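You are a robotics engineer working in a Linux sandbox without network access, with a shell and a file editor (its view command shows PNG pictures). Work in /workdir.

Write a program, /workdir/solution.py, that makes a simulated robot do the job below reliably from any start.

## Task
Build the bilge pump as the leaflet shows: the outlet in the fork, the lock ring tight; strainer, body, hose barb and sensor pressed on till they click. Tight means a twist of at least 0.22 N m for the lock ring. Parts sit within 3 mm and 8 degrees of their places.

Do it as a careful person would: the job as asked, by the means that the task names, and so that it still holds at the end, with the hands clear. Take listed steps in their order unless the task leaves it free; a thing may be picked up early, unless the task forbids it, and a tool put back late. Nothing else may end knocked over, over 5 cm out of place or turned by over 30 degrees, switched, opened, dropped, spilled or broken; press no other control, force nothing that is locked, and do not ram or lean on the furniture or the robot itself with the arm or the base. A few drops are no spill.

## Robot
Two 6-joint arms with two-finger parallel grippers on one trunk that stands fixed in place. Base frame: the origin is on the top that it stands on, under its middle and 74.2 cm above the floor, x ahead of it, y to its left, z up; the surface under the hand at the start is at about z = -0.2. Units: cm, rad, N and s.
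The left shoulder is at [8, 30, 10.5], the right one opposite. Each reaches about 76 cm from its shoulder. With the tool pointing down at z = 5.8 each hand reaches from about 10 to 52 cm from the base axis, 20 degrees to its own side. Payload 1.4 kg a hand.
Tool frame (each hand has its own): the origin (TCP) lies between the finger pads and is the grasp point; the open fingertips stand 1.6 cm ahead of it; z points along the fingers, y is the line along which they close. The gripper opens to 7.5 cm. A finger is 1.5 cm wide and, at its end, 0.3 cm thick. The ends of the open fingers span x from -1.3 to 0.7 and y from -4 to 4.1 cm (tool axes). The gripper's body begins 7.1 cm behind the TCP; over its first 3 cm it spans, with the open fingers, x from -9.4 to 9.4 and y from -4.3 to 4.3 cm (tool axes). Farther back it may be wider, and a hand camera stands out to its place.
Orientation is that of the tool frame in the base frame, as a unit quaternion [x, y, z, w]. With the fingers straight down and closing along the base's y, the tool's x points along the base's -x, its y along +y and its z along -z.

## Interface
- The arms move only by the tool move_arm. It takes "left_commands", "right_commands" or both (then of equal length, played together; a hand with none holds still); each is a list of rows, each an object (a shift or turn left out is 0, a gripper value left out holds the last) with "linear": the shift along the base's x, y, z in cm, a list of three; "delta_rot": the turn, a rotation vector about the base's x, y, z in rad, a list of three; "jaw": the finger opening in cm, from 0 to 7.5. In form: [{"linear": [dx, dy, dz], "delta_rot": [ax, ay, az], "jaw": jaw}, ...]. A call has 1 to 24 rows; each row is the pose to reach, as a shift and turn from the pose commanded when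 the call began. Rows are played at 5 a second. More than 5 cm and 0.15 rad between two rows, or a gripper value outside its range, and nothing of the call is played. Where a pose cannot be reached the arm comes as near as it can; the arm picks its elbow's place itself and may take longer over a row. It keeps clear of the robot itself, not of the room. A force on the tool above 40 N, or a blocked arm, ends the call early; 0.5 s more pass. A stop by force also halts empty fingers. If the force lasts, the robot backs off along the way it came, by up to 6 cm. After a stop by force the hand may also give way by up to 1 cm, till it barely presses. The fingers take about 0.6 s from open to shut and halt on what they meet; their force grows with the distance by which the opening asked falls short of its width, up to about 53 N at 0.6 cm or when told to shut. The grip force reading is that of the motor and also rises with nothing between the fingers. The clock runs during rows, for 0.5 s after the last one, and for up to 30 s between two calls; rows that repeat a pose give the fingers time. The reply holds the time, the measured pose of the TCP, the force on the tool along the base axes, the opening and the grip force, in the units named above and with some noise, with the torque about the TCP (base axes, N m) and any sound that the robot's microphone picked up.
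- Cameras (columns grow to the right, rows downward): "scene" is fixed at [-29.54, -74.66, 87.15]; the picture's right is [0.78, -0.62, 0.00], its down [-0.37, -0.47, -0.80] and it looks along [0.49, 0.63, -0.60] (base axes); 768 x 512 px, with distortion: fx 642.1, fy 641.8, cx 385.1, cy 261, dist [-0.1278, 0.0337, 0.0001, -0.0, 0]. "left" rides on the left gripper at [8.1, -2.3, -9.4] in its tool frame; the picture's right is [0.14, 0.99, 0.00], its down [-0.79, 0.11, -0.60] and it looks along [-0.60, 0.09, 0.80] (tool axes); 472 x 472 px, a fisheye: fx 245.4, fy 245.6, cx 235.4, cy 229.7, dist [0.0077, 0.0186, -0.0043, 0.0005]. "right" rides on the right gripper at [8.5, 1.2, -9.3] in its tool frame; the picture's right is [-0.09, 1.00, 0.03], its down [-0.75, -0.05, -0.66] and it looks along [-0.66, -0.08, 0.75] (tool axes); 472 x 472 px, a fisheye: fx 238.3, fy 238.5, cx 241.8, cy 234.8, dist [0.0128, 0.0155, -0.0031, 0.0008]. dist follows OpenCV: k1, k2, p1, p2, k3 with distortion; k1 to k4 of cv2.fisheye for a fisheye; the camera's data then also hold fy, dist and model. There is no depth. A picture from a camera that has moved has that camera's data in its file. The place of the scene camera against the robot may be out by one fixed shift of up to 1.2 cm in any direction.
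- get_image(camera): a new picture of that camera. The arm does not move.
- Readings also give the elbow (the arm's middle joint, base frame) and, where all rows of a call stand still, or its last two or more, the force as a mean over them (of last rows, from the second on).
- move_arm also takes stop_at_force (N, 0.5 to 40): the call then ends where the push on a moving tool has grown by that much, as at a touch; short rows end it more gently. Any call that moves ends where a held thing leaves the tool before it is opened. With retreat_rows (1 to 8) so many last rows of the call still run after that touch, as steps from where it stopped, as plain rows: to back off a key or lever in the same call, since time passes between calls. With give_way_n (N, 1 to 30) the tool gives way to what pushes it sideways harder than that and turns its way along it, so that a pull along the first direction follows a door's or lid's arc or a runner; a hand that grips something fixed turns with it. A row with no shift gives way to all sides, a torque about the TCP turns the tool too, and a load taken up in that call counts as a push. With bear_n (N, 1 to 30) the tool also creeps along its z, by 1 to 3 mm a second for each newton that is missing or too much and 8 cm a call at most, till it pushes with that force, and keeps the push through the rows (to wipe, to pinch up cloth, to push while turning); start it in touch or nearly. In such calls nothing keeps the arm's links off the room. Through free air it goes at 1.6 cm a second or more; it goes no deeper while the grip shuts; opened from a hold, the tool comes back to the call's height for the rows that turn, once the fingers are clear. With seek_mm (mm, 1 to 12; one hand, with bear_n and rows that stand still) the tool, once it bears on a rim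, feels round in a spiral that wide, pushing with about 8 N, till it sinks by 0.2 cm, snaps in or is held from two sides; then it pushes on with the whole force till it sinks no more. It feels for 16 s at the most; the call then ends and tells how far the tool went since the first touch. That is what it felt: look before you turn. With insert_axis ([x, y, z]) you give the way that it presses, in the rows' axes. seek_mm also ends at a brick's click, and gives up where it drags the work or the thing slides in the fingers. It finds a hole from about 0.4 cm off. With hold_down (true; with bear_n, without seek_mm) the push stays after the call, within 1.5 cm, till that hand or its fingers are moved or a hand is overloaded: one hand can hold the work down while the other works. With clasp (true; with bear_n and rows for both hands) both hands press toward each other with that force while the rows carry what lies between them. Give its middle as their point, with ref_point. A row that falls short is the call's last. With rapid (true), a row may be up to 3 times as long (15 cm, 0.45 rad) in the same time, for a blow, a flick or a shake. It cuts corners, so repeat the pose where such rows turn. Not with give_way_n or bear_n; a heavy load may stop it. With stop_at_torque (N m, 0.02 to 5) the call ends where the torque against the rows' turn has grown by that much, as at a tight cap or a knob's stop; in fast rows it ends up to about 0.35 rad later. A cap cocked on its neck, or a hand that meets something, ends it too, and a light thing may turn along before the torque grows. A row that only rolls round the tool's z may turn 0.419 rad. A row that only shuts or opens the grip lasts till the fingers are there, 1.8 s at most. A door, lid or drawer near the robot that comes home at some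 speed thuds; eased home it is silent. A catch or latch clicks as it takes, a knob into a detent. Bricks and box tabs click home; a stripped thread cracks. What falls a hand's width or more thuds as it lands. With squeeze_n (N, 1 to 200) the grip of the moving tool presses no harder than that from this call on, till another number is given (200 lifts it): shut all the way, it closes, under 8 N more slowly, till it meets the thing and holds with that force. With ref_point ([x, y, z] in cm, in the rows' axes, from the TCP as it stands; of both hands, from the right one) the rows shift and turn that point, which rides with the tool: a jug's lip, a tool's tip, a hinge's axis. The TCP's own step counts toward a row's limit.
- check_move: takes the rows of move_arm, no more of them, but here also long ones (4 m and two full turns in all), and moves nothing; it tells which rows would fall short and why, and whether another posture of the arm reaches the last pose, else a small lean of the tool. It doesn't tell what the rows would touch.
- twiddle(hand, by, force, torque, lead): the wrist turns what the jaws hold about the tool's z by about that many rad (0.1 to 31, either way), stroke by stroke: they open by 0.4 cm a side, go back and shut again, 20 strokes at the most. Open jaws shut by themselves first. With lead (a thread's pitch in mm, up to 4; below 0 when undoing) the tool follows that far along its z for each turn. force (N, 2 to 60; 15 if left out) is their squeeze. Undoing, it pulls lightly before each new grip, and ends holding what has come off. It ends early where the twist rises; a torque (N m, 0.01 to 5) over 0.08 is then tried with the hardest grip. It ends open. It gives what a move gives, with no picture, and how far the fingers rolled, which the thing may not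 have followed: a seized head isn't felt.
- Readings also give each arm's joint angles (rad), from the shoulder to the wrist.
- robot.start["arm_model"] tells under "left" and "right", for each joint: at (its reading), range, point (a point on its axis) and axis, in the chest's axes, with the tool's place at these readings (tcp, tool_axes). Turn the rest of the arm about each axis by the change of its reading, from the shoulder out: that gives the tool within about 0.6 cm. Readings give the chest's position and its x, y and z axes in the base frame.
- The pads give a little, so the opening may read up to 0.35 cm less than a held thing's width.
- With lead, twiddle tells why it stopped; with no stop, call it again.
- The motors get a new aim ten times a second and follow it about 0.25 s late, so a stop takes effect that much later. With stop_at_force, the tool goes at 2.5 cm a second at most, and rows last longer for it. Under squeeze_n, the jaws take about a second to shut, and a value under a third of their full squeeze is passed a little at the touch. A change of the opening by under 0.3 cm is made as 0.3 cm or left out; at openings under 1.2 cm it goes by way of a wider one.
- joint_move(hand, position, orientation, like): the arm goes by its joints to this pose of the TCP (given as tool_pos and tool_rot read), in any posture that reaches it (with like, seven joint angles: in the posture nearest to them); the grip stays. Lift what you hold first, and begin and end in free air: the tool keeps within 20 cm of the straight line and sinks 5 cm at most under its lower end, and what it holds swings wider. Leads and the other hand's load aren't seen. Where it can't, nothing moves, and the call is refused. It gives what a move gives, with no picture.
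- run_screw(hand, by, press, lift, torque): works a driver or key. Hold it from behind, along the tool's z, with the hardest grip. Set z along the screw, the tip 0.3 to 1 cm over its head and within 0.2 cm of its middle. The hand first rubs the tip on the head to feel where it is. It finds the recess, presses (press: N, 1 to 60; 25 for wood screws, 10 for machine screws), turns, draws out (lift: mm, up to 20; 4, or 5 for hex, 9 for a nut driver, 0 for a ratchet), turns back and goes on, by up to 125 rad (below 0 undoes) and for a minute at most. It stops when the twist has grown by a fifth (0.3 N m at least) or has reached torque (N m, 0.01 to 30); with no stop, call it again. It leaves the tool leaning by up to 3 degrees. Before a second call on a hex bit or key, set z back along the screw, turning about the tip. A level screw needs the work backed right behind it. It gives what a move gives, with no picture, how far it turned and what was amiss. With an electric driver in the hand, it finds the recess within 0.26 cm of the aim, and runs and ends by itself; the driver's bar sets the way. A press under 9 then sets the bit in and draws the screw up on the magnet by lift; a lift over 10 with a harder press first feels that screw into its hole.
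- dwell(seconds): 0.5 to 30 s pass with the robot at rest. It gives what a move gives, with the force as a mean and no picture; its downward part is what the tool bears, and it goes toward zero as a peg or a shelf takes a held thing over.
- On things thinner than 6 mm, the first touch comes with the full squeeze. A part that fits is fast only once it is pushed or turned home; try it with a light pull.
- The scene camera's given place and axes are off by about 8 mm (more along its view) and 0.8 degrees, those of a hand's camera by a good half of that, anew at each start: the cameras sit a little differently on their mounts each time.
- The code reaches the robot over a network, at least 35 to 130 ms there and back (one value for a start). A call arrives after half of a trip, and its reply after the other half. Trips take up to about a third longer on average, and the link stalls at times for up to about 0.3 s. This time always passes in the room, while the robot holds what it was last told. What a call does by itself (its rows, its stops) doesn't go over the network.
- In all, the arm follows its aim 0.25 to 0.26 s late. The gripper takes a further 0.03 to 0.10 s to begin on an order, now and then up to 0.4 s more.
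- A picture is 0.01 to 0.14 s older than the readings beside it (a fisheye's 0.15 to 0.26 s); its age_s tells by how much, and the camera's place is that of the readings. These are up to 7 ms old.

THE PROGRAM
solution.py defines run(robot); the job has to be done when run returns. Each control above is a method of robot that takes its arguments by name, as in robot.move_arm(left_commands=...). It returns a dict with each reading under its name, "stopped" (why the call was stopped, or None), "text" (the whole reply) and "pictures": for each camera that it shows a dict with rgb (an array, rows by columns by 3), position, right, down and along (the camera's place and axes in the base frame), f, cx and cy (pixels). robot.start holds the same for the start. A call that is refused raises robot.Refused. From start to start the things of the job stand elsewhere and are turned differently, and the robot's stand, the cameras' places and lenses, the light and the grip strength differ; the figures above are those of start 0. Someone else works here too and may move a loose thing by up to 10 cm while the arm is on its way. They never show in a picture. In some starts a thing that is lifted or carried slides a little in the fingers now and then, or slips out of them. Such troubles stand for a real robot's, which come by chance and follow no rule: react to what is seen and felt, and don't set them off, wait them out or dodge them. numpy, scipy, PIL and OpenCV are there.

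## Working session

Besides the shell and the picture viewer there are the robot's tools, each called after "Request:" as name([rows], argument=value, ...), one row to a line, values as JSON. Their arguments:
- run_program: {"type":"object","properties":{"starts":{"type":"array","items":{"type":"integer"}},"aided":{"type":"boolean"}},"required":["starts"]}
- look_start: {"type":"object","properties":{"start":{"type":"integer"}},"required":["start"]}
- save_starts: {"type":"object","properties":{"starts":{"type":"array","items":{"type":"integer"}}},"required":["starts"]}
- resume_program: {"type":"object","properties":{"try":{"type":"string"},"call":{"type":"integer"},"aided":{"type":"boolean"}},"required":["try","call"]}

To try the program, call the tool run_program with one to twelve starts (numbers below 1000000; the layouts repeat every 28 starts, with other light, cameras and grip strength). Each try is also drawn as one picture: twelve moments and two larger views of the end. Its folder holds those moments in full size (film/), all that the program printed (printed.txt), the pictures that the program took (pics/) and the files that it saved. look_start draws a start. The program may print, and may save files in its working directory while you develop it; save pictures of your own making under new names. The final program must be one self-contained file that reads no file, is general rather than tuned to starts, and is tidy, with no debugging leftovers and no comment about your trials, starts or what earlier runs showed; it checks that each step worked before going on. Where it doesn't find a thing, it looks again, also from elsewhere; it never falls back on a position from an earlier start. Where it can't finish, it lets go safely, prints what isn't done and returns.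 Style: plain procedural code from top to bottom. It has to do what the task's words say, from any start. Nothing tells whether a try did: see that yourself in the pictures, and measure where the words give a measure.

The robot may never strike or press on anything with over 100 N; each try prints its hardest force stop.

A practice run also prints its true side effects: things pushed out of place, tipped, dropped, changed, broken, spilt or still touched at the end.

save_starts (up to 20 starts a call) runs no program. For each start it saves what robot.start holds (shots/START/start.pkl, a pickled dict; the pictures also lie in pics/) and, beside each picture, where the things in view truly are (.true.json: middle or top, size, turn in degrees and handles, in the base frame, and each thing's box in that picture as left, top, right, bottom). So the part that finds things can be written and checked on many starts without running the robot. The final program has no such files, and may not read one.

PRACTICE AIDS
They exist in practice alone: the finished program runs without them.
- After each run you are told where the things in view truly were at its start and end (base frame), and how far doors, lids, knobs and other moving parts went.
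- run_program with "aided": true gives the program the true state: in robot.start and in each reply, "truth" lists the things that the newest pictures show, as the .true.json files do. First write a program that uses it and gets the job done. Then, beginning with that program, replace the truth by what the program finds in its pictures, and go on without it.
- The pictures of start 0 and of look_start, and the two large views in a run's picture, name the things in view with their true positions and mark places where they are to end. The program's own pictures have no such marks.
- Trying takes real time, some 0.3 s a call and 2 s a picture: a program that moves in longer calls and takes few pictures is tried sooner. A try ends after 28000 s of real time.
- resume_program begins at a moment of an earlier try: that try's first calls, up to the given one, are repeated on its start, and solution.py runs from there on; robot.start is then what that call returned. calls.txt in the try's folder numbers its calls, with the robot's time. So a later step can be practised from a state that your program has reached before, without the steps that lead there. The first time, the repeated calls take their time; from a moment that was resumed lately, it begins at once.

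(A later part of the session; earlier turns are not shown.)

```bash
cd /workdir && cat src/60_scene.py src/70_motion.py
```

```text
# ---------------------------------------------------------------- finding things on the table

PUMP = pump_shapes()
EDGE_POINTS = {name: np.vstack([outline(solid, np.array([0, 99.0, 0]), 0.3)[0] for solid in shape])
               for name, shape in PUMP.items()}
CELL, MARGINS = 0.4, (0, 0.4, 0.8, 1.6)
GRID = np.stack(np.meshgrid(np.arange(-10, 75, CELL), np.arange(-65, 80, CELL), [0.0], indexing="ij"), -1)[:, :, 0]


def set_scale(job):
    job.scale = np.exp(job.estimate[4])
    job.shapes = {name: scaled(shape, job.scale) for name, shape in PUMP.items()}


def solids_of(job, names, T=np.eye(4)):
    return [solid for name in names for solid in placed(job.shapes[name], T @ job.places[name])]


def corners(job, name, T):
    """Points along the edges of a part at the pose T."""
    return apply(T, job.scale * EDGE_POINTS[name])


def middle(job, name, T):
    return apply(T, job.shapes[name][0]["middle"])


def tilt_of(T):
    return np.arccos(np.clip(T[2, 2], -1, 1))


def resting(job, name, spot, yaw, tilt=0.0, turn=0.0):
    """The pose of a part that stands on a spot with this heading and tilt."""
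    T = pose(rot([0, 0, yaw]) @ rot([0, tilt, 0]) @ rot([0, 0, turn]))
    return shift(*(spot - np.r_[middle(job, name, T)[:2], corners(job, name, T)[:, 2].min()])) @ T


def robot_solids(job):
    """The camera pole and the arms' feet."""
    solids = [lathe(GREY, [(0, 0), (r, 0), (r, top), (0, top)]) for r, top in ((5.5, 5), (3.9, 10), (2.2, 30))]
    for arm in job.arms:
        solids += placed([block(GREY, (-4.4, 4.4), (-11, 11), (0, 1.5)), lathe(GREY, [(0, 0), (4, 0), (4, 14), (0, 14)])],
                         shift(*arm.points[0, :2]))
    return placed(solids, shift(z=job.estimate[2]))


def pump_solids(job):
    """The plate with all that is built on it, in the plate's frame."""
    return job.shapes["plate"] + [solid for name, seat in job.built.items() for solid in placed(job.shapes[name], seat)]


def surroundings(job, name):
    """The pump and all loose parts but this one, in the base frame."""
    return placed(pump_solids(job), plate_pose(job.estimate)) + solids_of(job, set(job.places) - {name})


def uncovered(view, solids, margin):
    """A mask of the pixels that are over margin away from these solids."""
    mask = np.ones(view.lab.shape[:2], np.float32)
    for solid in solids:
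        X = outline(solid, np.zeros(3), 0.5)[0]
        X = X[unit(X)[:, 2] > 0.2]
        if len(X) > 2:
            cv2.fillConvexPoly(mask, cv2.convexHull(project(view.lens, X).astype(np.int32)), 0)
    return cv2.erode(mask, np.ones((2 * margin + 1,) * 2))


def on_grid(job, view, image, height):
    """An image laid on the table's grid at this height, and the weight of each cell."""
    X = apply(inv(camera_pose(view, job.estimate)), GRID + [0, 0, job.estimate[2] + height]).astype(np.float32)
    distance = np.linalg.norm(X, axis=2)
    values = sample(view, np.dstack([image / np.float32(255), uncovered(view, view.hand, 3)]), X)
    return values[..., 0], values[..., 1] * (X[..., 2] > np.cos(FIELD) * distance) * (30 / distance) ** 3


def patches(job, name, views, count, known=()):
    """The likeliest places of a thing, by its paint, leaving out what known solids cover."""
    paint, inner, outer, height, _ = LOOKS[name]
    total = weight = 0
    for view in views:
        mask = uncovered(view, placed(known, inv(camera_pose(view, job.estimate))), 1)
        values, weights = on_grid(job, view, view.paints[paint] * mask, height)
        total, weight = total + values * weights, weight + weights
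    steps = np.arange(-int((1.6 * outer + 1.5) / CELL), int((1.6 * outer + 1.5) / CELL) + 1) * CELL
    r = np.hypot(*np.meshgrid(steps, steps))

    def mean_over(region):
        kernel = (region / region.sum()).astype(np.float32)
        return cv2.filter2D(total, -1, kernel) / (cv2.filter2D(weight, -1, kernel) + 0.1)

    surround = (r < inner - 0.6) | (r > outer + 0.8) & (r <= steps[-1])
    response = mean_over((r >= inner) & (r <= outer)) - 1.5 * mean_over(surround)
    found, least = [], max(0.05, 0.3 * response.max())
    while len(found) < count and response.max() > least:
        found.append(GRID.reshape(-1, 3)[response.argmax()] + [0, 0, job.estimate[2]])
        response[np.linalg.norm(GRID[..., :2] - found[-1][:2], axis=2) < outer + 2] = 0
    return found


def fit_loose(job, view, name, guesses, sigma, wobble=0.01):
    """Fits a loose part near one of the guessed places; the result's place is given in the base frame."""
    eye, tipped = camera_pose(view, job.estimate), tilt_of(guesses[0]) > 0.7
    A = adjoint(inv(guesses[0]) @ shift(*middle(job, name, guesses[0])))
    tilt, yaw = max(wobble, 0.04 * tipped), 0.2 if tipped or LOOKS[name][4] > 1 else 1e-3
    scenery = placed(surroundings(job, name), inv(eye))
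    found = fit(view, job.shapes[name], [inv(eye) @ guess for guess in guesses],
                A @ spread(sigma, sigma, 0.17 + 3 * wobble, tilt, tilt, yaw) @ A.T, view.hand + scenery, scenery)
    found.place = eye @ found.pose
    return found


def sight_plate(job, view):
    """Fits the plate with all that is built on it, learns from it, and returns the sighting or None."""
    T, J, noise = plate_in_view(job, view)
    cov = J @ job.cov @ J.T + noise
    blockers = view.hand + solids_of(job, job.places, inv(camera_pose(view, job.estimate)))
    found = fit(view, pump_solids(job), [T], 2 * cov, blockers)
    if found.count < 80 or found.colour < 0.3 or found.edges < 0.4:
        return None
    learn(job, view, found)
    found.pose[:3, 3] *= np.exp(job.estimate[4]) / job.scale
    set_scale(job)
    return found


def find_plate(job, views):
    """Finds the plate and calibrates both arms on it."""
    trials = []
    for view in views:
        eye = camera_pose(view, job.estimate)
        for spot in patches(job, "plate", [view], 1, robot_solids(job)):
            guesses = [inv(eye) @ upright(spot, yaw) @ shift(-5.5) for yaw in np.arange(12) * np.pi / 6]
            A = adjoint(shift(5.5))
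            found = fit(view, job.shapes["plate"], guesses, A @ spread(2, 1.2, 1.2, 0.04, 0.04, 0.2) @ A.T, view.hand)
            trials.append((found.score * found.seen, view, eye @ found.pose, found))
    score, view, T, found = max(trials, key=lambda trial: trial[0], default=(0, None, None, None))
    if score < 0.25:
        return False
    job.estimate[:4] = np.r_[T[:2, 3], job.estimate[2], heading(T[:3, 0])]
    learn(job, view, found)
    points = np.array(list(itertools.product((-5.0, 2, 9, 16), (-5, 0, 5), [0])))
    for view in best_views(job, views, apply(T, points), []):
        sight_plate(job, view)
    return True


def best_views(job, views, points, scenery):
    """The views that show these points, the best first."""
    merits = []
    for view in views:
        T = inv(camera_pose(view, job.estimate))
        seen = in_sight(view, view.hand + placed(scenery, T), apply(T, points), 2).mean()
        merits.append(seen ** 2 / np.linalg.norm(apply(T, points.mean(0))))
    return [views[i] for i in np.argsort(merits)[::-1] if merits[i] > 0.006]


def find_part(job, name, views, least=0.15, wobble=0.01):
    """Looks for a part in these views and notes its place; tells whether it was found."""
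    best, scenery = least, surroundings(job, name)
    job.places.pop(name, None)
    spots = patches(job, name, views, 5, robot_solids(job) + scenery[LOOKS[name][0] not in (WHITE, GREY):])
    for rank, spot in enumerate(spots):
        around = spot + LOOKS[name][2] * np.array([(1, 0, 0.7), (-1, 0, 0.7), (0, 1, 0.7), (0, -1, 0.7), (0, 0, 1)])
        chosen = best_views(job, views, around, scenery)[:2]
        for tilt, turn in [(0, 0)] + RESTS[name] if chosen and (rank < 2 or best < 0.4) else ():
            count = 12 if 0 < tilt < 3 else LOOKS[name][4]
            guesses = [resting(job, name, spot, 2 * np.pi * i / count, tilt, turn) for i in range(count)]
            fits = [fit_loose(job, view, name, guesses, 0.8, wobble) for view in chosen]
            odds = 0.85 if tilt and name != "hose barb" else 1
            score = odds * np.quantile([found.score * min(1, found.seen / 0.7) for found in fits], 0.7)
            debug("find", name, spot.round(1), tilt, score, [(round(f.colour, 2), round(f.edges, 2), f.count) for f in fits])
            if score > best:
                best, job.places[name] = score, max(fits, key=lambda found: found.score * found.seen).place
    return name in job.places


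def map_clutter(job, views):
    """Maps the bare table, and the heights of what stands on it beside the pump's parts."""
    sums = np.zeros((3,) + GRID.shape[:2], np.float32)
    for view in views:
        known = placed(robot_solids(job) + surroundings(job, None), inv(camera_pose(view, job.estimate)))
        mask = uncovered(view, known, 4)
        for total, image in zip(sums, (255, view.paints[NONE], view.paints[WHITE])):
            total += np.prod(on_grid(job, view, image * mask, 0), 0)
    seen = sums[0] > 0.05
    bare = seen & (sums[1] > 0.35 * sums[0])
    taken = np.uint8(seen & ~bare)
    job.bare = cv2.morphologyEx(np.uint8(bare), cv2.MORPH_CLOSE, np.ones((25, 25))) > taken
    bulky = cv2.morphologyEx(taken, cv2.MORPH_OPEN, np.ones((11, 11)))
    bulky = cv2.morphologyEx(bulky, cv2.MORPH_CLOSE, np.ones((15, 15)))
    card = cv2.blur(sums[2] * bulky, (21, 21)) > 0.5 * cv2.blur(sums[0] * bulky, (21, 21))
    leaning = 0.5 + 2 * CELL * cv2.distanceTransform(bulky, cv2.DIST_L2, 3)
    job.clutter = np.maximum(1.2 * taken, bulky * np.where(card, np.minimum(leaning, 12), 11)).astype(np.float32)


def height_maps(job, name):
    """The heights of all but this part, widened by each of the MARGINS."""
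    heights = job.clutter + np.float32(job.estimate[2])
    eye = np.array([30, 0, 3000.0])
    rays = unit(GRID.reshape(-1, 3) - eye)
    tops = eye[2] + rays[:, 2] * cast(robot_solids(job) + surroundings(job, name), eye, rays)[0]
    heights = np.maximum(heights, tops.reshape(heights.shape))
    return np.array([cv2.dilate(heights, cv2.getStructuringElement(cv2.MORPH_ELLIPSE, (2 * round(m / CELL) + 1,) * 2))
                     for m in MARGINS])


def cells(points):
    return tuple(np.clip(np.rint((points[:, :2] - GRID[0, 0, :2]) / CELL), 0, np.array(GRID.shape[:2]) - 1).astype(int).T)


# ---------------------------------------------------------------- moving the arms
# A joint follows its aim only once the aim leads by its friction, and pushes back like a spring.

FRICTION = np.array([0.0042, 0.012, 0.0085, 0.0095, 0.0095, 0.0075])
DROOP = np.array([0, -0.0025, -0.001, 0, 0, 0])
STIFFNESS = np.array([80, 80, 80, 10, 10, 10]) * 100.0  # N cm / rad
ROOM = 0.04  # rad kept from the joints' limits


class Setback(Exception):
    """A step went wrong and may be tried again."""


def note(job, reply):
    """Takes over the readings of a reply."""
    job.reply = reply
    job.clicks += "snap" in str(reply.get("heard")) or "click" in str(reply.get("heard"))
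    for arm in job.arms:
        q = np.array(reply[arm.name + "_joint angles"])[JOINTS]
        T, J = forward(arm, q)
        q += np.linalg.pinv(J[:3]) @ (reply[arm.name + "_tool_pos"] - T[:3, 3])
        arm.play, arm.q = np.clip(arm.play + (q - arm.q) / 0.003, -1, 1), q
        arm.jaw = reply[arm.name + "_gripper_width"]
    debug_reply(job, reply)


def rows_for(arm, aims, jaw=None):
    origin, rows = forward(arm, arm.aim)[0], []
    for aim in aims:
        T = forward(arm, aim)[0]
        rows.append({"linear": (T - origin)[:3, 3].tolist(), "delta_rot": untwist(T @ inv(origin))[3:].tolist()})
        if jaw is not None:
            rows[-1]["jaw"] = float(np.clip(jaw, 0, 7.5))
    return rows


def in_steps(arm, waypoints, pace):
    """The way through these joint angles, in steps of at most pace cm."""
    path = []
    for a, b in zip(waypoints, waypoints[1:]):
        speeds = np.array([forward(arm, q)[1] @ (b - a) for q in (a, (a + b) / 2, b)])
        count = max(np.linalg.norm(speeds[:, :3], axis=1).max() / pace, np.linalg.norm(speeds[:, 3:], axis=1).max() / 0.135)
        path += list(np.linspace(a, b, int(count) + 2)[1:])
    return path


def play(job, arm, aims, jaw=None, **options):
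    """Plays joint aims as rows."""
    aims = in_steps(arm, [arm.aim] + [np.clip(aim, arm.limits[:, 0] + 0.005, arm.limits[:, 1] - 0.005) for aim in aims], 4.5)
    for first in range(0, len(aims), 24):
        chunk = aims[first:first + 24]
        reply = job.robot.move_arm(**{arm.name + "_commands": rows_for(arm, chunk, jaw)}, **options)
        arm.aim = chunk[-1]
        note(job, reply)
        if job.reply["stopped"] or any("out of reach" in key for key in job.reply):
            arm.aim = arm.q.copy()
            raise Setback(job.reply["stopped"] or "the arm fell short")


def follow(job, arm, waypoints, pace=4.0, jaw=None):
    """Moves through these joint angles, leading each joint by its friction."""
    aims, lead, last = [], np.zeros(6), arm.q
    for goal in waypoints:
        lead = np.clip((goal - last) / 0.002, -1, 1)
        aims += [q + DROOP + lead * FRICTION for q in in_steps(arm, [last, goal], pace)]
        last = goal
    play(job, arm, aims, jaw)


def posture(job, arm, T):
    q = joints_for(job, arm, T, arm.play)
    if joint_room(arm, q) < 0:
        raise Setback("a pose is out of reach")
    return q


def reach(job, arm, T, pace=1.6, jaw=None):
    """Moves the tool in a straight line."""
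    here = tool_pose(job, arm)
    way = untwist(inv(here) @ T)
    poses = [here @ twist(way * k) for k in np.linspace(0, 1, int(np.linalg.norm(way * [1, 1, 1, 11.3, 11.3, 11.3]) / 1.5) + 2)[1:]]
    follow(job, arm, [posture(job, arm, U) for U in poses], pace, jaw)


def line_up(job, arm, point, target, height, tolerance):
    """Brings a point of the tool to where the shoulder alone will lower it by height onto the target.
    Only the three big joints move, each only while it is off, so that the wrist stays exactly as it is."""
    ways = np.zeros(3)
    for _ in range(7):
        T, J = tool_pose(job, arm), forward(arm, arm.q)[1][:, :3]
        levers = J[:3] + np.cross(J[3:].T, T[:3, :3] @ point).T
        turns = np.linalg.solve(levers, target - apply(T, point)) + [0, height / levers[2, 1], 0]
        last, ways = ways, np.sign(turns) * (np.linalg.norm(levers * turns, axis=0) > [tolerance, 0.12, 1.3 * tolerance])
        debug("   settle", np.linalg.norm(levers, axis=0) * turns)
        if not ways.any():
            return
        leads = np.where(ways == last, (arm.aim - arm.q - DROOP)[:3], ways * FRICTION[:3])
        play(job, arm, [arm.q + DROOP + np.r_[np.abs(ways) * (turns + np.clip(leads, -0.02, 0.02)), 0, 0, 0]])


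def dip(job, arm, depth):
    """Lowers the tool by the shoulder alone."""
    turn = -depth / forward(arm, arm.q)[1][2, 1]
    play(job, arm, [arm.q + DROOP + np.eye(6)[1] * (k * turn + np.sign(turn) * FRICTION[1]) for k in (0.5, 1)])


def pushing(arm, q, point, force):
    """The aim at which this point of the tool, held at the joint angles q, pushes with this force."""
    T, J = forward(arm, q)
    return q + DROOP + J.T @ np.r_[force, np.cross(T[:3, :3] @ point, force)] / STIFFNESS


def relax(job, arm):
    play(job, arm, [arm.q + DROOP])


def grip(job, arm, jaw, squeeze=200):
    play(job, arm, [arm.aim] * 2, jaw, squeeze_n=squeeze)


def take_picture(job, arm):
    time.sleep(0.25)  # a picture is that much older than its readings
    return dict(job.robot.get_image(camera=arm.name)["pictures"][arm.name], play=arm.play)


def look(job, arm):
    return make_view(arm, take_picture(job, arm))


def hand_points(arm, jaw):
    """Points on the outside of the fingers, the gripper's body and the camera, in the tool frame."""
    points = [(x, side * (jaw / 2 + y * (0.3 + 0.7 * (x - far) / (0.65 - far))), z) for side in (-1, 1)
              for z, far, y in ((1.5, -0.55, 0.3), (0.3, -1.7, 0.5), (-1, -2.9, 0.75), (-2.8, -4.7, 1.6), (-4.6, -6.5, 2.5))
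              for x in np.linspace(far, 0.65, 4)]
    points += list(itertools.product((-9, -6, -3, 0), (-4.5, -1.5, 1.5, 4.5), (-5.8, -9)))
    points += list(itertools.product((-8, -1), (-3.5, 3.5), (-13, -17)))
    return np.vstack([points, arm.mount[:3, 3] + list(itertools.product((-1.5, 2.5), (-2, 2), (-2.5, 1.5)))])


def crowding(maps, points):
    """For each of the MARGINS, how deep the points would dip into things."""
    return np.maximum(maps[(slice(None),) + cells(points)] - points[:, 2], 0).max(1)


def raised(job, arm, q, height):
    """A posture like q with the tool at this height, drawn in and leaning forward as far as that takes."""
    T = forward(arm, q)[0]
    if T[2, 3] >= height:
        return q
    outward = unit((T[:3, 3] - arm.points[0]) * [1, 1, 0])
    for k in range(12):
        high = inverse(arm, pose(rot(np.cross(outward, [0, 0, 0.04 * k])) @ T[:3, :3], np.r_[T[:2, 3], height] - 0.5 * k * outward))
        if joint_room(arm, high) > ROOM:
            return high
    return raised(job, arm, q, height - 2)


def park(job, but=None):
    """Draws the hands back from the work, once the table is mapped."""
    for arm in job.arms:
        if arm is not but and job.clutter is not None and np.abs(arm.q - arm.rest).max() > 0.15:
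            travel_joints(job, arm, arm.rest)


def travel(job, arm, T, jaw=None):
    """Moves the tool to a pose, over everything that stands in the way."""
    park(job, but=arm)
    travel_joints(job, arm, posture(job, arm, T), jaw)


def travel_joints(job, arm, goal, jaw=None):
    points, maps = hand_points(arm, max(arm.jaw, jaw or 0)), height_maps(job, None)
    if arm.held:
        points = np.vstack([points, corners(job, arm.held.name, arm.held.pose)])
    far = np.linalg.norm((forward(arm, goal)[0] - forward(arm, arm.q)[0])[:2, 3]) > 4
    routes = []
    for height in points[:, 2].max() + np.array([8, 11, 14.5] if far else [0, 8, 11, 14.5]):
        waypoints = [raised(job, arm, arm.q, height), raised(job, arm, goal, height), goal]
        path = [true_tool(arm, job.estimate, q, 0) for q in in_steps(arm, [arm.q] + waypoints, 2)]
        routes.append((max(crowding(maps, apply(shift(z=-1.5) @ U, points)).sum() for U in path) + 0.02 * height, waypoints))
    follow(job, arm, min(routes, key=lambda route: route[0])[1], jaw=jaw)
```

```bash
cd /workdir && cat src/75_planning.py
```

```text
# ---------------------------------------------------------------- choosing grasps and ways

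def part(seat, entry, catch, grips, turns=24, push=None, lean=0.55, wall=0, squeeze=200):
    return SimpleNamespace(seat=seat, entry=entry, catch=catch, grips=grips, turns=turns, push=push, lean=lean,
                           wall=wall, squeeze=squeeze)


# The parts in the leaflet's order. seat: x and z of its place on the plate; entry: how far above
# that it meets what it goes on; catch: how far above that it stops without a push or a turn;
# grips: height on the part, how far the fingertips reach past that, width there, and the headings
# of the line between the fingers; turns: the number of headings in which it fits; lean: the most
# that the hand may lean; wall: the radius of a ring that is taken by its wall.
ROUND = np.arange(24) * np.pi / 12
PARTS = {
    "strainer": part((0, 0.6), 0.33, 0.08, [(1.15, 0.7, 6.0, ROUND)], push="click"),
    "impeller": part((0, 1.4), 1.8, 1.35, [(1.95, 0.65, 1.34, ROUND)], push="tight"),
    "body": part((0, 1.4), 1.0, 0.12, [(4.5, 1.0, 5.2, ROUND[abs(np.sin(ROUND)) > 0.45]), (5.0, 0.7, 5.2, ROUND)],
                 turns=1, push="click"),
    "seal ring": part((0, 7.0), 0.4, 0.3, [(0.33, 0.15, 0.45, ROUND)], lean=0.4, wall=2.42),
    "cartridge": part((0, 5.6), 1.8, 0.05, [(4.2, 1.0, 3.93, ROUND)]),
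    "lock ring": part((0, 6.3), 5.7, 0.52, [(1.15, 0.7, 5.95, ROUND)]),
    "insert": part((OUTLET_X, 5.45), 0.8, 0.05, [(1.72, 0.42, 1.17, ROUND)], lean=0.4, squeeze=6),
    "hose barb": part((OUTLET_X, 5.2), 2.6, 0.15, [(3.1, 0.6, 2.05, ROUND), (0.9, 0.6, 3.19, ROUND)], push="click"),
    "sensor": part((CRADLE_X, 0.6), 0.8, 0.12, [(2.6, 1.0, 3.18, ROUND[::12]), (2.6, 1.0, 5.18, ROUND[6::12])],
                   turns=2, push="click")}
SLACK = 1.6  # cm by which the fingers open wider than a part
NO_WAY = SimpleNamespace(cost=np.inf, grasp=None, goal=None, rest=None)


def seat_pose(job, name):
    x, z = PARTS[name].seat
    return shift(x * job.scale, 0, z * job.scale)


def pose_cost(job, arm, T, jaw, maps, rise):
    """How awkward a tool pose is that must be reached from rise cm above; infinite if it can't be."""
    if np.linalg.norm((T[:3, 3] - arm.points[0])[:2]) > 62:
        return np.inf
    lean = np.pi - tilt_of(T)
    cost = crowding(maps, apply(T, hand_points(arm, jaw))) @ [20, 4, 1, 0.15] + 1.5 * lean ** 2 + 0.3 * lean
    cost += sum(4 * np.exp(-np.square((T - U) * [3, 3, 3, 0.3]).sum()) for U in job.mishaps)
    if cost > 12:
        return np.inf
    for height in (rise, 0):
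        q = joints_for(job, arm, shift(z=height) @ T)
        if joint_room(arm, q) < ROOM or q[2] < 0.35:
            return np.inf
        cost += 0.03 / joint_room(arm, q) + 0.08 * q[5] ** 2 + 2 * max(0.8 - q[2], 0)
    return cost


def fingers_fit(job, name, hold, width, jaw):
    """Whether the fingers can close on a part without meeting another piece of it first."""
    x, y, z = corners(job, name, inv(hold)).T
    swept = (np.abs(y) > width / 2 + 0.3) & (np.abs(y) < jaw / 2 + 0.75 - 0.3 * z)
    return not (swept & (z < 1.55) & (x < 0.75) & (x > 0.87 * z - 1.95)).any()


def grasps(job, name, place, maps):
    """All ways to take a part from this place, the best first."""
    found, wall = [], PARTS[name].wall * job.scale
    leans = [lean for lean in (0, 0.18, 0.36, 0.54, -0.18, -0.36) if abs(lean) < PARTS[name].lean]
    if tilt_of(place) > 0.7:
        leans = (0, 0.3, -0.3, 0.55, -0.55, 0.66, -0.66, 0.76, -0.76)
    for rank, (height, depth, width, yaws) in enumerate(PARTS[name].grips):
        width, jaw = width * job.scale, min(width * job.scale + SLACK, 7.5)
        for yaw, side in itertools.product(yaws, {-wall, wall}):
            across = np.array([np.cos(yaw), np.sin(yaw), 0])
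            pinch, across = side * across + [0, 0, height * job.scale], place[:3, :3] @ across
            for lean in leans if abs(across[2]) < 0.55 else ():
                R = rot([0, 0, heading(across) - np.pi / 2]) @ rot([np.arcsin(across[2]), 0, 0]) @ rot([0, -lean, 0])
                T = pose(R @ DOWN, apply(place, pinch)) @ shift(-0.05, 0, depth - 1.5 - 0.4 * abs(lean))
                for arm in job.arms if fingers_fit(job, name, inv(place) @ T, width, jaw) else ():
                    cost = pose_cost(job, arm, T, jaw, maps, 4.5) + 3 * across[2] ** 2 + rank
                    if cost < np.inf:
                        found.append(SimpleNamespace(arm=arm, hold=inv(place) @ T, pinch=pinch, width=width, jaw=jaw, cost=cost))
    return sorted(found, key=lambda grasp: grasp.cost)


def best_carry(job, options, goals, maps, rise, limit=np.inf):
    """The cheapest pair of one of the grasps and one of the goals, which are pairs of a pose and its cost."""
    best = NO_WAY
    for grasp in options:
        for goal, extra in goals if grasp.cost < min(best.cost - 0.3, limit) else ():
            if (goal @ grasp.hold)[2, 2] < -0.55:
                cost = grasp.cost + extra + pose_cost(job, grasp.arm, goal @ grasp.hold, grasp.jaw - 0.5, maps, rise)
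                if cost < best.cost:
                    best = SimpleNamespace(cost=cost, grasp=grasp, goal=goal, rest=None)
    return best


def carry_to_seat(job, name, place, maps):
    """The best carry from this place to the seat. Where there is none, the cost tells how far off one is."""
    options, turns = grasps(job, name, place, maps), PARTS[name].turns
    seat = plate_pose(job.estimate) @ seat_pose(job, name)
    goals = [(seat @ upright((0, 0, 0), 2 * np.pi * i / turns), 0) for i in range(turns) if tilt_of(place) < 0.7]
    carry = best_carry(job, options[:60], goals, maps, PARTS[name].entry + 1.2)
    if carry.grasp:
        return carry
    cost = min((grasp.cost + 30 * (4 - tilt_of(grasp.hold)) for grasp in options), default=np.inf)
    return SimpleNamespace(cost=cost, grasp=None, goal=None, rest=None)


def free_spots(job, maps):
    """Roomy spots on the table: in reach of each arm, and of both."""
    room = CELL * cv2.distanceTransform(np.uint8(job.bare & (maps[0] < job.estimate[2] + 0.3)), cv2.DIST_L2, 5)
    reaches = np.array([np.linalg.norm(GRID[..., :2] - arm.points[0, :2], axis=2) for arm in job.arms])
    spots = []
    for reach_ in (reaches[:1], reaches[1:], reaches) * 2:
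        merit = (np.minimum(room, 8) - 0.3 * np.maximum(reach_.max(0) - 29, 0) - 0.6 * np.maximum(23 - reach_.min(0), 0)
                 - 0.04 * np.linalg.norm(GRID[..., :2] - job.estimate[:2], axis=2))
        merit[(room < 3.5) | (GRID[..., 0] < 15)] = -99
        for spot in spots:
            merit[np.linalg.norm(GRID[..., :2] - spot[:2], axis=2) < 7] = -99
        if merit.max() > 0:
            spots.append(GRID.reshape(-1, 3)[merit.argmax()] + [0, 0, job.estimate[2]])
    return spots


def carries_to_table(job, name, options, maps, tilt=0.0, turn=0.0):
    """The best carries that leave a part resting in this way on a free spot. It may be let go a little askew."""
    carries = []
    askew = (0, 0.15, 0.3, 0.42) if not tilt and any(tilt_of(grasp.hold) < 2.5 for grasp in options) else (0,)
    for spot, yaws in itertools.product(free_spots(job, maps), ROUND[::2, None] if tilt else [ROUND[::2]]):
        goals = [resting(job, name, spot, yaw, tilt + extra, turn) for yaw in yaws for extra in askew]
        costs = [crowding(maps, corners(job, name, shift(z=0.2) @ goal)) @ [20, 20, 5, 1] + 6 * (tilt_of(goal) - tilt) ** 2
                 for goal in goals]
        carry = best_carry(job, options[:40], [pair for pair in zip(goals, costs) if pair[1] < 5], maps, 3)
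        if carry.grasp:
            carry.rest = resting(job, name, spot, heading(carry.goal[:3, 0]) - turn) if not tilt else carry.goal
            carries.append(carry)
    return sorted(carries, key=lambda carry: carry.cost)


def next_carry(job, name):
    """Where to take a part next: to its seat, or to a spot from which that is easier."""
    maps, place = height_maps(job, name), job.places[name]
    best = carry_to_seat(job, name, place, maps)
    least, options = best.cost - 4, grasps(job, name, place, maps) if best.cost > 6 else []
    turn = -heading(-place[2]) if tilt_of(place) > 0.7 else 0
    for rest in [(0, turn)] + [rest for rest in RESTS[name] if rest[0] < tilt_of(place) + 0.3]:
        for carry in carries_to_table(job, name, options, maps, *rest) if options and (least > 25 or not rest[0]) else ():
            if carry.cost < least - 0.5:
                cost = carry.cost + carry_to_seat(job, name, carry.rest, maps).cost
                if cost < least:
                    least, best = cost, carry
    return best
```

```bash
cd /workdir && cat src/80_steps.py
```

```text
# ---------------------------------------------------------------- looking round

# Poses of the left arm: distance from its foot, bearing, height, lean and roll. The right one mirrors them.
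SURVEY = [(32, -0.35, 19, 0.35, -0.35), (32, -0.84, 19, 0.35, 0), (24, -0.96, 16, 0.14, 0.7), (19, -1.13, 16, 0.05, -0.44),
          (15, -0.35, 15.5, 0.03, 0), (18, 0.75, 16, 0.05, 0.17), (28, 0.4, 18, 0.3, 0), (28, 0, 17, 0.17, -1.05)]
SECOND_SURVEY = [(30, 0.7, 18, 0.3, 0.6), (34, 0.1, 19, 0.45, 0.3), (34, -0.6, 19, 0.45, 0.7), (30, -1.0, 18, 0.3, -0.9),
                 (22, -0.6, 16, 0.1, -1.7), (20, -1.2, 16, 0.05, 1.4), (26, -0.2, 16, 0.1, 1.7)]
REST = (20, 0.25, 17, 0.12, 0)


def survey_joints(arm, distance, bearing, height, lean, roll):
    T = upright(arm.points[0] * [1, 1, 0], bearing * arm.side) @ pose(rot([0, -lean, 0]), (distance, 0, height))
    return inverse(arm, T @ pose(rot([0, 0, roll * arm.side]) @ DOWN))


def look_round(job, arm, stops):
    """Views of the table from above, with the hand's camera."""
    park(job)
    pictures = []
    for stop in stops:
        follow(job, arm, [survey_joints(arm, *stop)], jaw=7.5)
        pictures.append(take_picture(job, arm))
    follow(job, arm, [arm.rest])
    if arm.wood is None:
        calibrate_camera(arm, pictures)
    return [make_view(arm, picture) for picture in pictures]


def survey(job):
    """Finds the plate and the parts, and maps the table."""
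    views = [view for arm in job.arms for view in look_round(job, arm, SURVEY)]
    if not find_plate(job, views):
        views += [view for arm in job.arms for view in look_round(job, arm, SECOND_SURVEY)]
        if not find_plate(job, views):
            raise Setback("the plate is not to be seen")
    for name in ("cartridge", "sensor", "strainer", "body", "lock ring", "seal ring", "insert", "impeller", "hose barb"):
        find_part(job, name, views)
    map_clutter(job, views)


def seek(job, name):
    """Looks for a missing part: from where the hands are, then from one place after another."""
    views = [look(job, arm) for arm in job.arms]
    if find_part(job, name, views, 0.4):
        return
    for stops in (SURVEY, SECOND_SURVEY):
        for arm in job.arms:
            views += look_round(job, arm, stops)
            if find_part(job, name, views, 0.35):
                return
        if find_part(job, name, views, 0.25, 0.12):
            return
    if not find_part(job, name, views, 0.12, 0.05):
        raise Setback("it is not to be seen")


def sight_part(job, view, name, sigma=0.5):
    """Refines the place of a loose part; tells whether it is still about where it was."""
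    place = job.places[name]
    above = corners(job, name, place)[:, 2].min() - job.estimate[2]
    for guess, wobble in ((shift(z=-above * (above < 0.45)) @ place, 0.01), (place, 0.1)):
        found = fit_loose(job, view, name, [guess], sigma, wobble)
        debug_fit("part " + name, view, [(job.shapes[name], found)], found.place[:3, 3] - place[:3, 3], corners(job, name, found.place)[:, 2].min() - job.estimate[2], tilt_of(found.place))
        if found.score > 0.15 and found.edges > 0.52:
            job.places[name] = found.place
            return True
    return False


def check_neighbours(job, view, name):
    """Notes the new place of any other part that has been moved from or to the surroundings of this one."""
    eye = inv(camera_pose(view, job.estimate))
    for other in sorted(set(job.places) - {name}):
        points = apply(eye, corners(job, other, job.places[other])[::8])
        near = np.linalg.norm(job.places[other][:2, 3] - job.places[name][:2, 3]) < 16
        if near and in_sight(view, view.hand + placed(surroundings(job, other), eye), points, 2).mean() > 0.8:
            place = job.places[other]
            if fit_loose(job, view, other, [place], 0.6).score < 0.1 and not find_part(job, other, [view], 0.3):
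                job.places[other] = place


# ---------------------------------------------------------------- taking and putting down

def pick(job, name, grasp):
    """Takes a part with this grasp, after two looks from close above it."""
    arm, planned = grasp.arm, job.places[name]
    travel(job, arm, shift(z=4.5) @ planned @ grasp.hold, 7.5)
    for height, jaw in ((2.2, grasp.jaw), (0.6, None)):
        view = look(job, arm)
        sight_plate(job, view)
        if not sight_part(job, view, name):
            find_part(job, name, [view], 0.25)
            raise Setback("it is no longer where it was")
        if np.linalg.norm(untwist(inv(planned) @ job.places[name]) * [1, 1, 1, 5, 5, 5]) > 2:
            raise Setback("it has moved")
        T = job.places[name] @ grasp.hold
        if jaw:
            check_neighbours(job, view, name)
            if pose_cost(job, arm, T, jaw, height_maps(job, name), 0) > max(grasp.cost + 6, 10):
                raise Setback("there is no room for the hand")
        reach(job, arm, shift(z=height + 1.6) @ T, jaw=jaw)
        reach(job, arm, shift(z=height) @ T)
    pinch = apply(inv(grasp.hold), grasp.pinch)
    reach(job, arm, shift(z=0.05) @ T, 0.3)
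    line_up(job, arm, pinch, apply(T, pinch), 0, 0.1)
    grip(job, arm, 0, PARTS[name].squeeze)
    debug("gripped", name, arm.jaw, grasp.width, job.reply[arm.name + "_gripper_force"], debug_truth(job, 0, name))
    if abs(arm.jaw - grasp.width) > min(0.6, 0.6 * grasp.width):
        job.mishaps.append(T)
        raise Setback("the fingers did not close on it")
    held = inv(tool_pose(job, arm)) @ job.places.pop(name)
    held = shift(y=-apply(held, grasp.pinch)[1]) @ held
    arm.held = SimpleNamespace(name=name, pose=held, taken=held, pinch=pinch, width=arm.jaw, jaw=grasp.jaw)
    reach(job, arm, shift(z=4) @ T)


def sight_held(job, arm):
    """Finds how the part lies in the fingers, and returns the view."""
    held, view = arm.held, look(job, arm)
    scenery = placed(surroundings(job, held.name), inv(camera_pose(view, job.estimate)))
    A, fits = adjoint(inv(held.taken) @ shift(*held.pinch)), []
    for sigmas in ((0.2, 0.08, 0.2, 0.008, 0.015, 0.015), (0.6, 0.2, 0.6, 0.06, 0.2, 0.1)):
        fits.append(fit(view, job.shapes[held.name], [inv(arm.mount) @ held.taken], A @ spread(*sigmas) @ A.T, view.hand, scenery))
    slid = fits[1].score > 1.15 * fits[0].score
    found = fits[int(slid)]
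    debug_fit("held " + held.name, view, [(job.shapes[held.name], found)], untwist(inv(held.taken) @ arm.mount @ found.pose), arm.jaw, "SLID" * int(slid))
    if found.edges < 0.3 or arm.jaw < 0.5 * held.width:
        raise Setback("it is not held as it should be")
    held.pose = arm.mount @ found.pose
    held.taken = held.pose if slid else held.taken
    view.hand = view.hand + placed(job.shapes[held.name], found.pose)
    return view


def gap(job, arm, T):
    """How far the held part is above where it would be at the tool pose T."""
    debug("   gap", ((tool_pose(job, arm) - T) @ arm.held.pose)[:3, 3], job.reply[arm.name + "_wrist_force"][2], debug_truth(job, 0, arm.held.name))
    return ((tool_pose(job, arm) - T) @ arm.held.pose)[2, 3]


def release(job, arm, jaw):
    """Opens the fingers a little, draws them up and opens them wide."""
    relax(job, arm)
    grip(job, arm, jaw)
    arm.held, T = None, tool_pose(job, arm)
    for height in (3, 2, 1):
        if joint_room(arm, joints_for(job, arm, shift(z=height) @ T)) > 0.01:
            reach(job, arm, shift(z=height) @ T)
            break


def put_down(job, arm, goal, rest):
    """Sets the held part on the table at the goal; from there it settles into the pose rest."""
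    name = arm.held.name
    travel(job, arm, shift(z=2.5) @ goal @ inv(arm.held.pose))
    sight_plate(job, sight_held(job, arm))
    T = shift(z=job.estimate[2] - corners(job, name, goal)[:, 2].min()) @ goal @ inv(arm.held.pose)
    for height in np.arange(0.5, -1, -0.25):
        reach(job, arm, shift(z=height) @ T)
        if gap(job, arm, T) > height + 0.25 and height < 0.1:
            break
    job.places[name] = rest
    release(job, arm, arm.held.jaw - 0.5)


# ---------------------------------------------------------------- fitting a part

def aim_at_seat(job, arm):
    """The tool pose that puts the held part in its seat, from one picture of both."""
    name, view = arm.held.name, sight_held(job, arm)
    found = sight_plate(job, view)
    seat = (camera_pose(view, job.estimate) @ found.pose if found else plate_pose(job.estimate)) @ seat_pose(job, name)
    debug_fit("plate", view, [(pump_solids(job), found)], untwist(inv(plate_pose(job.estimate) @ seat_pose(job, name)) @ seat), job.scale)
    debug("   offset", untwist(inv(seat) @ tool_pose(job, arm) @ arm.held.pose)[:3], debug_truth(job, view, name))
    yaw, turns = heading((inv(seat) @ tool_pose(job, arm) @ arm.held.pose)[:, 0]), PARTS[name].turns
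    if turns < 3:
        yaw = round(yaw * turns / (2 * np.pi)) * 2 * np.pi / turns
    return seat @ upright((0, 0, 0), yaw) @ inv(arm.held.pose)


def stir(job, arm, T):
    """Rubs the held part round under a light push, ever harder, until it slips off the rim that holds it up."""
    point, height = arm.held.pose[:3, 3], gap(job, arm, T)
    for force, yaw in ((1.3, 0), (2, 0.025), (2.6, -0.025), (3.1, 0.05), (3.5, -0.05)):
        q = posture(job, arm, shift(z=height) @ T @ arm.held.pose @ upright((0, 0, 0), yaw) @ inv(arm.held.pose))
        forces = [(force * np.cos(angle), force * np.sin(angle), -4) for angle in 3 * force + np.arange(7)]
        debug("   stir", force)
        play(job, arm, [pushing(arm, q, point, push) for push in forces + [(0, 0, -4)]])
        if gap(job, arm, T) < height - 0.2 or np.linalg.norm(apply(tool_pose(job, arm) - T, point)[:2]) > 0.35:
            return


def lower(job, arm, T, catch):
    """Lowers the held part to catch above the tool pose T; tells whether it got there."""
    height, stirred, step = gap(job, arm, T), np.inf, 0.55
    while height > catch + 0.15:
        goal = max(height - step, catch - 0.25)
        reach(job, arm, shift(z=goal) @ T, 0.4)
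        height, step = gap(job, arm, T), 0.8 if goal > 2.5 else 0.55
        if height > max(goal + 0.25, catch + 0.15):
            if height > stirred - 0.2:
                return False
            stir(job, arm, T)
            stirred, height = height, gap(job, arm, T)
    return True


def press(job, arm, T):
    """Pushes the held part down ever harder, until it clicks or is home; tells whether it is."""
    point, clicks = arm.held.pose[:3, 3], job.clicks
    start, push = shift(z=-gap(job, arm, T)) @ tool_pose(job, arm), PARTS[arm.held.name].push
    for force in (9, 15, 19, 23, 26, 29, 32):
        play(job, arm, [pushing(arm, posture(job, arm, shift(z=max(gap(job, arm, T), -0.4)) @ start), point, (0, 0, -force))] * 2)
        if job.clicks > clicks or push == "tight" and gap(job, arm, T) < -0.1:
            break
    follow(job, arm, [posture(job, arm, shift(z=max(gap(job, arm, T), 0)) @ start)])
    return gap(job, arm, T) < 0.2


def holds_fast(job, arm, T):
    """Whether the held part stays down under a light pull."""
    play(job, arm, [pushing(arm, arm.q, arm.held.pose[:3, 3], (0, 0, 6))] * 2)
    return gap(job, arm, T) < 0.25


def install(job, arm, goal):
    """Brings the held part into its seat and lets go of it."""
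    name, clicks = arm.held.name, job.clicks
    entry, catch, push = PARTS[name].entry * job.scale, PARTS[name].catch * job.scale, PARTS[name].push
    travel(job, arm, shift(z=entry + 1.2) @ goal @ inv(arm.held.pose))
    T = aim_at_seat(job, arm)
    for attempt in range(7):
        reach(job, arm, shift(z=entry + 0.4) @ T)
        T = shift(*rot([0, 0, 2.4 * attempt]) @ [0.08 * (attempt > 1), 0, 0]) @ aim_at_seat(job, arm)
        point = arm.held.pose[:3, 3]
        line_up(job, arm, point, apply(shift(z=entry) @ T, point), 0.25, 0.05)
        dip(job, arm, 0.45)
        if not lower(job, arm, T, catch):
            continue
        home = not push or job.clicks > clicks or press(job, arm, T)
        if job.clicks > clicks or home and (push != "click" or holds_fast(job, arm, T)):
            job.places[name] = T @ arm.held.pose
            release(job, arm, arm.held.jaw - 0.5)
            return
    raise Setback("it does not go in")


def seated(job, arm, name, above=0.0):
    """Whether a picture shows the part this far above its seat."""
    view = look(job, arm)
    plate = sight_plate(job, view)
    plate = plate.pose if plate else inv(camera_pose(view, job.estimate)) @ plate_pose(job.estimate)
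    seat, scenery = plate @ shift(z=above) @ seat_pose(job, name), placed(pump_solids(job), plate)
    found = fit(view, job.shapes[name], [seat], spread(0.3, 0.3, 0.3, 0.03, 0.03, 0.01), view.hand, scenery)
    error = inv(seat) @ found.pose
    debug_fit("seated " + name, view, [(job.shapes[name], found)], untwist(error), debug_truth(job, view, name))
    job.places[name] = camera_pose(view, job.estimate) @ found.pose
    return found.edges > 0.4 and np.linalg.norm(error[:3, 3]) < 0.3 and tilt_of(error) < 0.11


# ---------------------------------------------------------------- screwing the lock ring down

PITCH, STEP, TIGHT = 0.28, np.pi / 12, 0.5  # cm a turn, rad a move, N m


def best_stroke(job, ring):
    """The grasp on the ring from which it can be turned farthest, and by how many steps."""
    maps, strokes = height_maps(job, "lock ring"), []
    for grasp in grasps(job, "lock ring", ring, maps):
        costs = [pose_cost(job, grasp.arm, ring @ upright((0, 0, -0.5), -k * STEP) @ grasp.hold, 7.5, maps, 1) for k in range(10)]
        strokes += [(max(costs[:steps + 1]) - 0.3 * steps, steps, grasp) for steps in range(2, 10)]
    cost, steps, grasp = min(strokes, key=lambda stroke: stroke[0], default=(np.inf, 0, None))
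    if cost == np.inf:
        raise Setback("there is no room to turn it")
    return grasp, steps


def twisting(arm):
    """The clockwise twist of the wrist beyond its own friction, in N m."""
    return (arm.q[5] - arm.aim[5] - FRICTION[5]) * STIFFNESS[5] / 100


def tighten(job):
    """Turns the lock ring down, stroke by stroke, until it is tight."""
    name, turned = "lock ring", 0
    top = PARTS[name].catch * job.scale
    grasp, steps = best_stroke(job, plate_pose(job.estimate) @ shift(z=top) @ seat_pose(job, name))
    arm = grasp.arm

    def at(angle):
        height = max(top - PITCH * (turned + angle) / (2 * np.pi), 0) - 0.1
        return plate_pose(job.estimate) @ seat_pose(job, name) @ upright((0, 0, height), -angle) @ grasp.hold

    travel(job, arm, shift(z=4.5) @ at(0), 7.5)
    reach(job, arm, shift(z=1.5) @ at(0))
    sight_plate(job, look(job, arm))
    reach(job, arm, at(0))
    while turned < 30:
        grip(job, arm, 0)
        if abs(arm.jaw - grasp.width) > 0.4:
            raise Setback("the fingers did not close on it")
        angle = 0
        while angle < steps * STEP - 0.01 and twisting(arm) < TIGHT:
            angle = min(angle + (STEP if twisting(arm) < 0.35 * TIGHT else STEP / 4), steps * STEP)
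            reach(job, arm, at(angle), 4)
            debug("   turn", turned + angle, twisting(arm), job.reply[arm.name + "_torque"][2], untwist(inv(at(angle)) @ tool_pose(job, arm))[:3], debug_truth(job, 0, name))
        if twisting(arm) >= TIGHT:
            release(job, arm, 7.5)
            return arm
        relax(job, arm)
        grip(job, arm, 7.5)
        turned += angle
        follow(job, arm, [posture(job, arm, at(back)) for back in np.linspace(angle, 0, 2 * steps + 1)[1:]])
    raise Setback("its thread does not take")


# ---------------------------------------------------------------- the job

def in_the_way(job, name, place, margin):
    """The other loose part that is nearest to this one at this place, if it is within the margin."""
    points = corners(job, name, place)[::3, None, :2]
    gaps = {other: np.linalg.norm(corners(job, other, T)[::3, :2] - points, axis=2).min()
            for other, T in job.places.items() if other != name}
    return [other for other in sorted(gaps, key=gaps.get) if gaps[other] < margin]


def move_aside(job, names):
    """Puts the first of these parts that can be moved on a free spot."""
    for name in names:
        maps, place = height_maps(job, name), job.places[name]
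        rest = (tilt_of(place), -heading(-place[2])) if tilt_of(place) > 0.7 else (0, 0)
        for carry in carries_to_table(job, name, grasps(job, name, place, maps), height_maps(job, None), *rest)[:1]:
            pick(job, name, carry.grasp)
            put_down(job, carry.grasp.arm, carry.goal, carry.rest)
            return True
    return False


def fit_part(job, name):
    """One carry of a part towards its seat; tells whether it sits there now."""
    if name not in job.places:
        seek(job, name)
    seat = plate_pose(job.estimate) @ seat_pose(job, name)
    if move_aside(job, in_the_way(job, name, seat, 0.5 if PARTS[name].seat[1] < 2 else 0)):
        return False
    carry = next_carry(job, name)
    debug("=====", name, carry.grasp and carry.grasp.arm.name, carry.cost, job.places[name][:3, 3], None if carry.rest is None else (carry.rest[:2, 3], tilt_of(carry.goal)))
    if carry.cost > 10 and move_aside(job, in_the_way(job, name, job.places[name], 3) + in_the_way(job, name, seat, 3)):
        return False
    if not carry.grasp:
        del job.places[name]
        raise Setback("there is no way to take it")
    arm = carry.grasp.arm
    pick(job, name, carry.grasp)
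    if carry.rest is not None:
        put_down(job, arm, carry.goal, carry.rest)
        return False
    install(job, arm, carry.goal)
    if name == "lock ring":
        arm = tighten(job)
    if not seated(job, arm, name):
        raise Setback("it does not sit as it should")
    return True


def free_hand(job, arm):
    """Gets a hand clear after a setback: what it holds goes back on the table."""
    if arm.held and arm.jaw > 0.5 * arm.held.width:
        held = arm.held
        reach(job, arm, shift(z=1.5) @ tool_pose(job, arm))
        grasp = SimpleNamespace(arm=arm, hold=inv(held.pose), jaw=held.jaw, cost=0)
        for rest in [(0, 0)] + RESTS[held.name]:
            for carry in carries_to_table(job, held.name, [grasp], height_maps(job, None), *rest)[:1]:
                return put_down(job, arm, carry.goal, carry.rest)
    if arm.jaw < 7:
        release(job, arm, min(arm.jaw + 1.2, 7.5))
        grip(job, arm, 7.5)


def recover(job):
    for arm in job.arms:
        for _ in range(3):
            try:
                free_hand(job, arm)
                break
            except (Setback, job.robot.Refused) as setback:
                print("Freeing the", arm.name, "hand:", setback)


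def build_in(job, name):
    """Fits a part, trying again after setbacks."""
    for _ in range(12):
        debug_checkpoint(job, name)
        try:
            if fit_part(job, name):
                job.built[name] = seat_pose(job, name)
                del job.places[name]
                return
        except (Setback, job.robot.Refused) as setback:
            print("The " + name + ":", setback)
            debug("SETBACK", name, setback)
            recover(job)
    raise Setback("the " + name + " could not be fitted")


def run(robot):
    arms = [make_arm(robot.start, name, 5 + i * ERROR_SIGMAS.size) for i, name in enumerate(("left", "right"))]
    for arm in arms:
        arm.rest = survey_joints(arm, *REST)
    sigmas = np.r_[5, 5, 0.8, 0.3, 0.04, ERROR_SIGMAS.ravel(), ERROR_SIGMAS.ravel()]
    job = SimpleNamespace(robot=robot, arms=arms, places={}, built={}, mishaps=[], clicks=0, clutter=None,
                          estimate=np.zeros(len(sigmas)), cov=np.diag(sigmas ** 2))
    job.estimate[2] = -0.4
    set_scale(job)
    debug_resume(job)
    try:
        survey(job)
        for name in PARTS:
            build_in(job, name)
    except (Setback, robot.Refused) as setback:
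        print("Stopped:", setback)
    try:
        park(job)
    except (Setback, robot.Refused) as setback:
        print("The hands could not be drawn back:", setback)
    missing = [name for name in PARTS if name not in job.built]
    print("Not fitted: " + ", ".join(missing) if missing else "The pump is built.")
```

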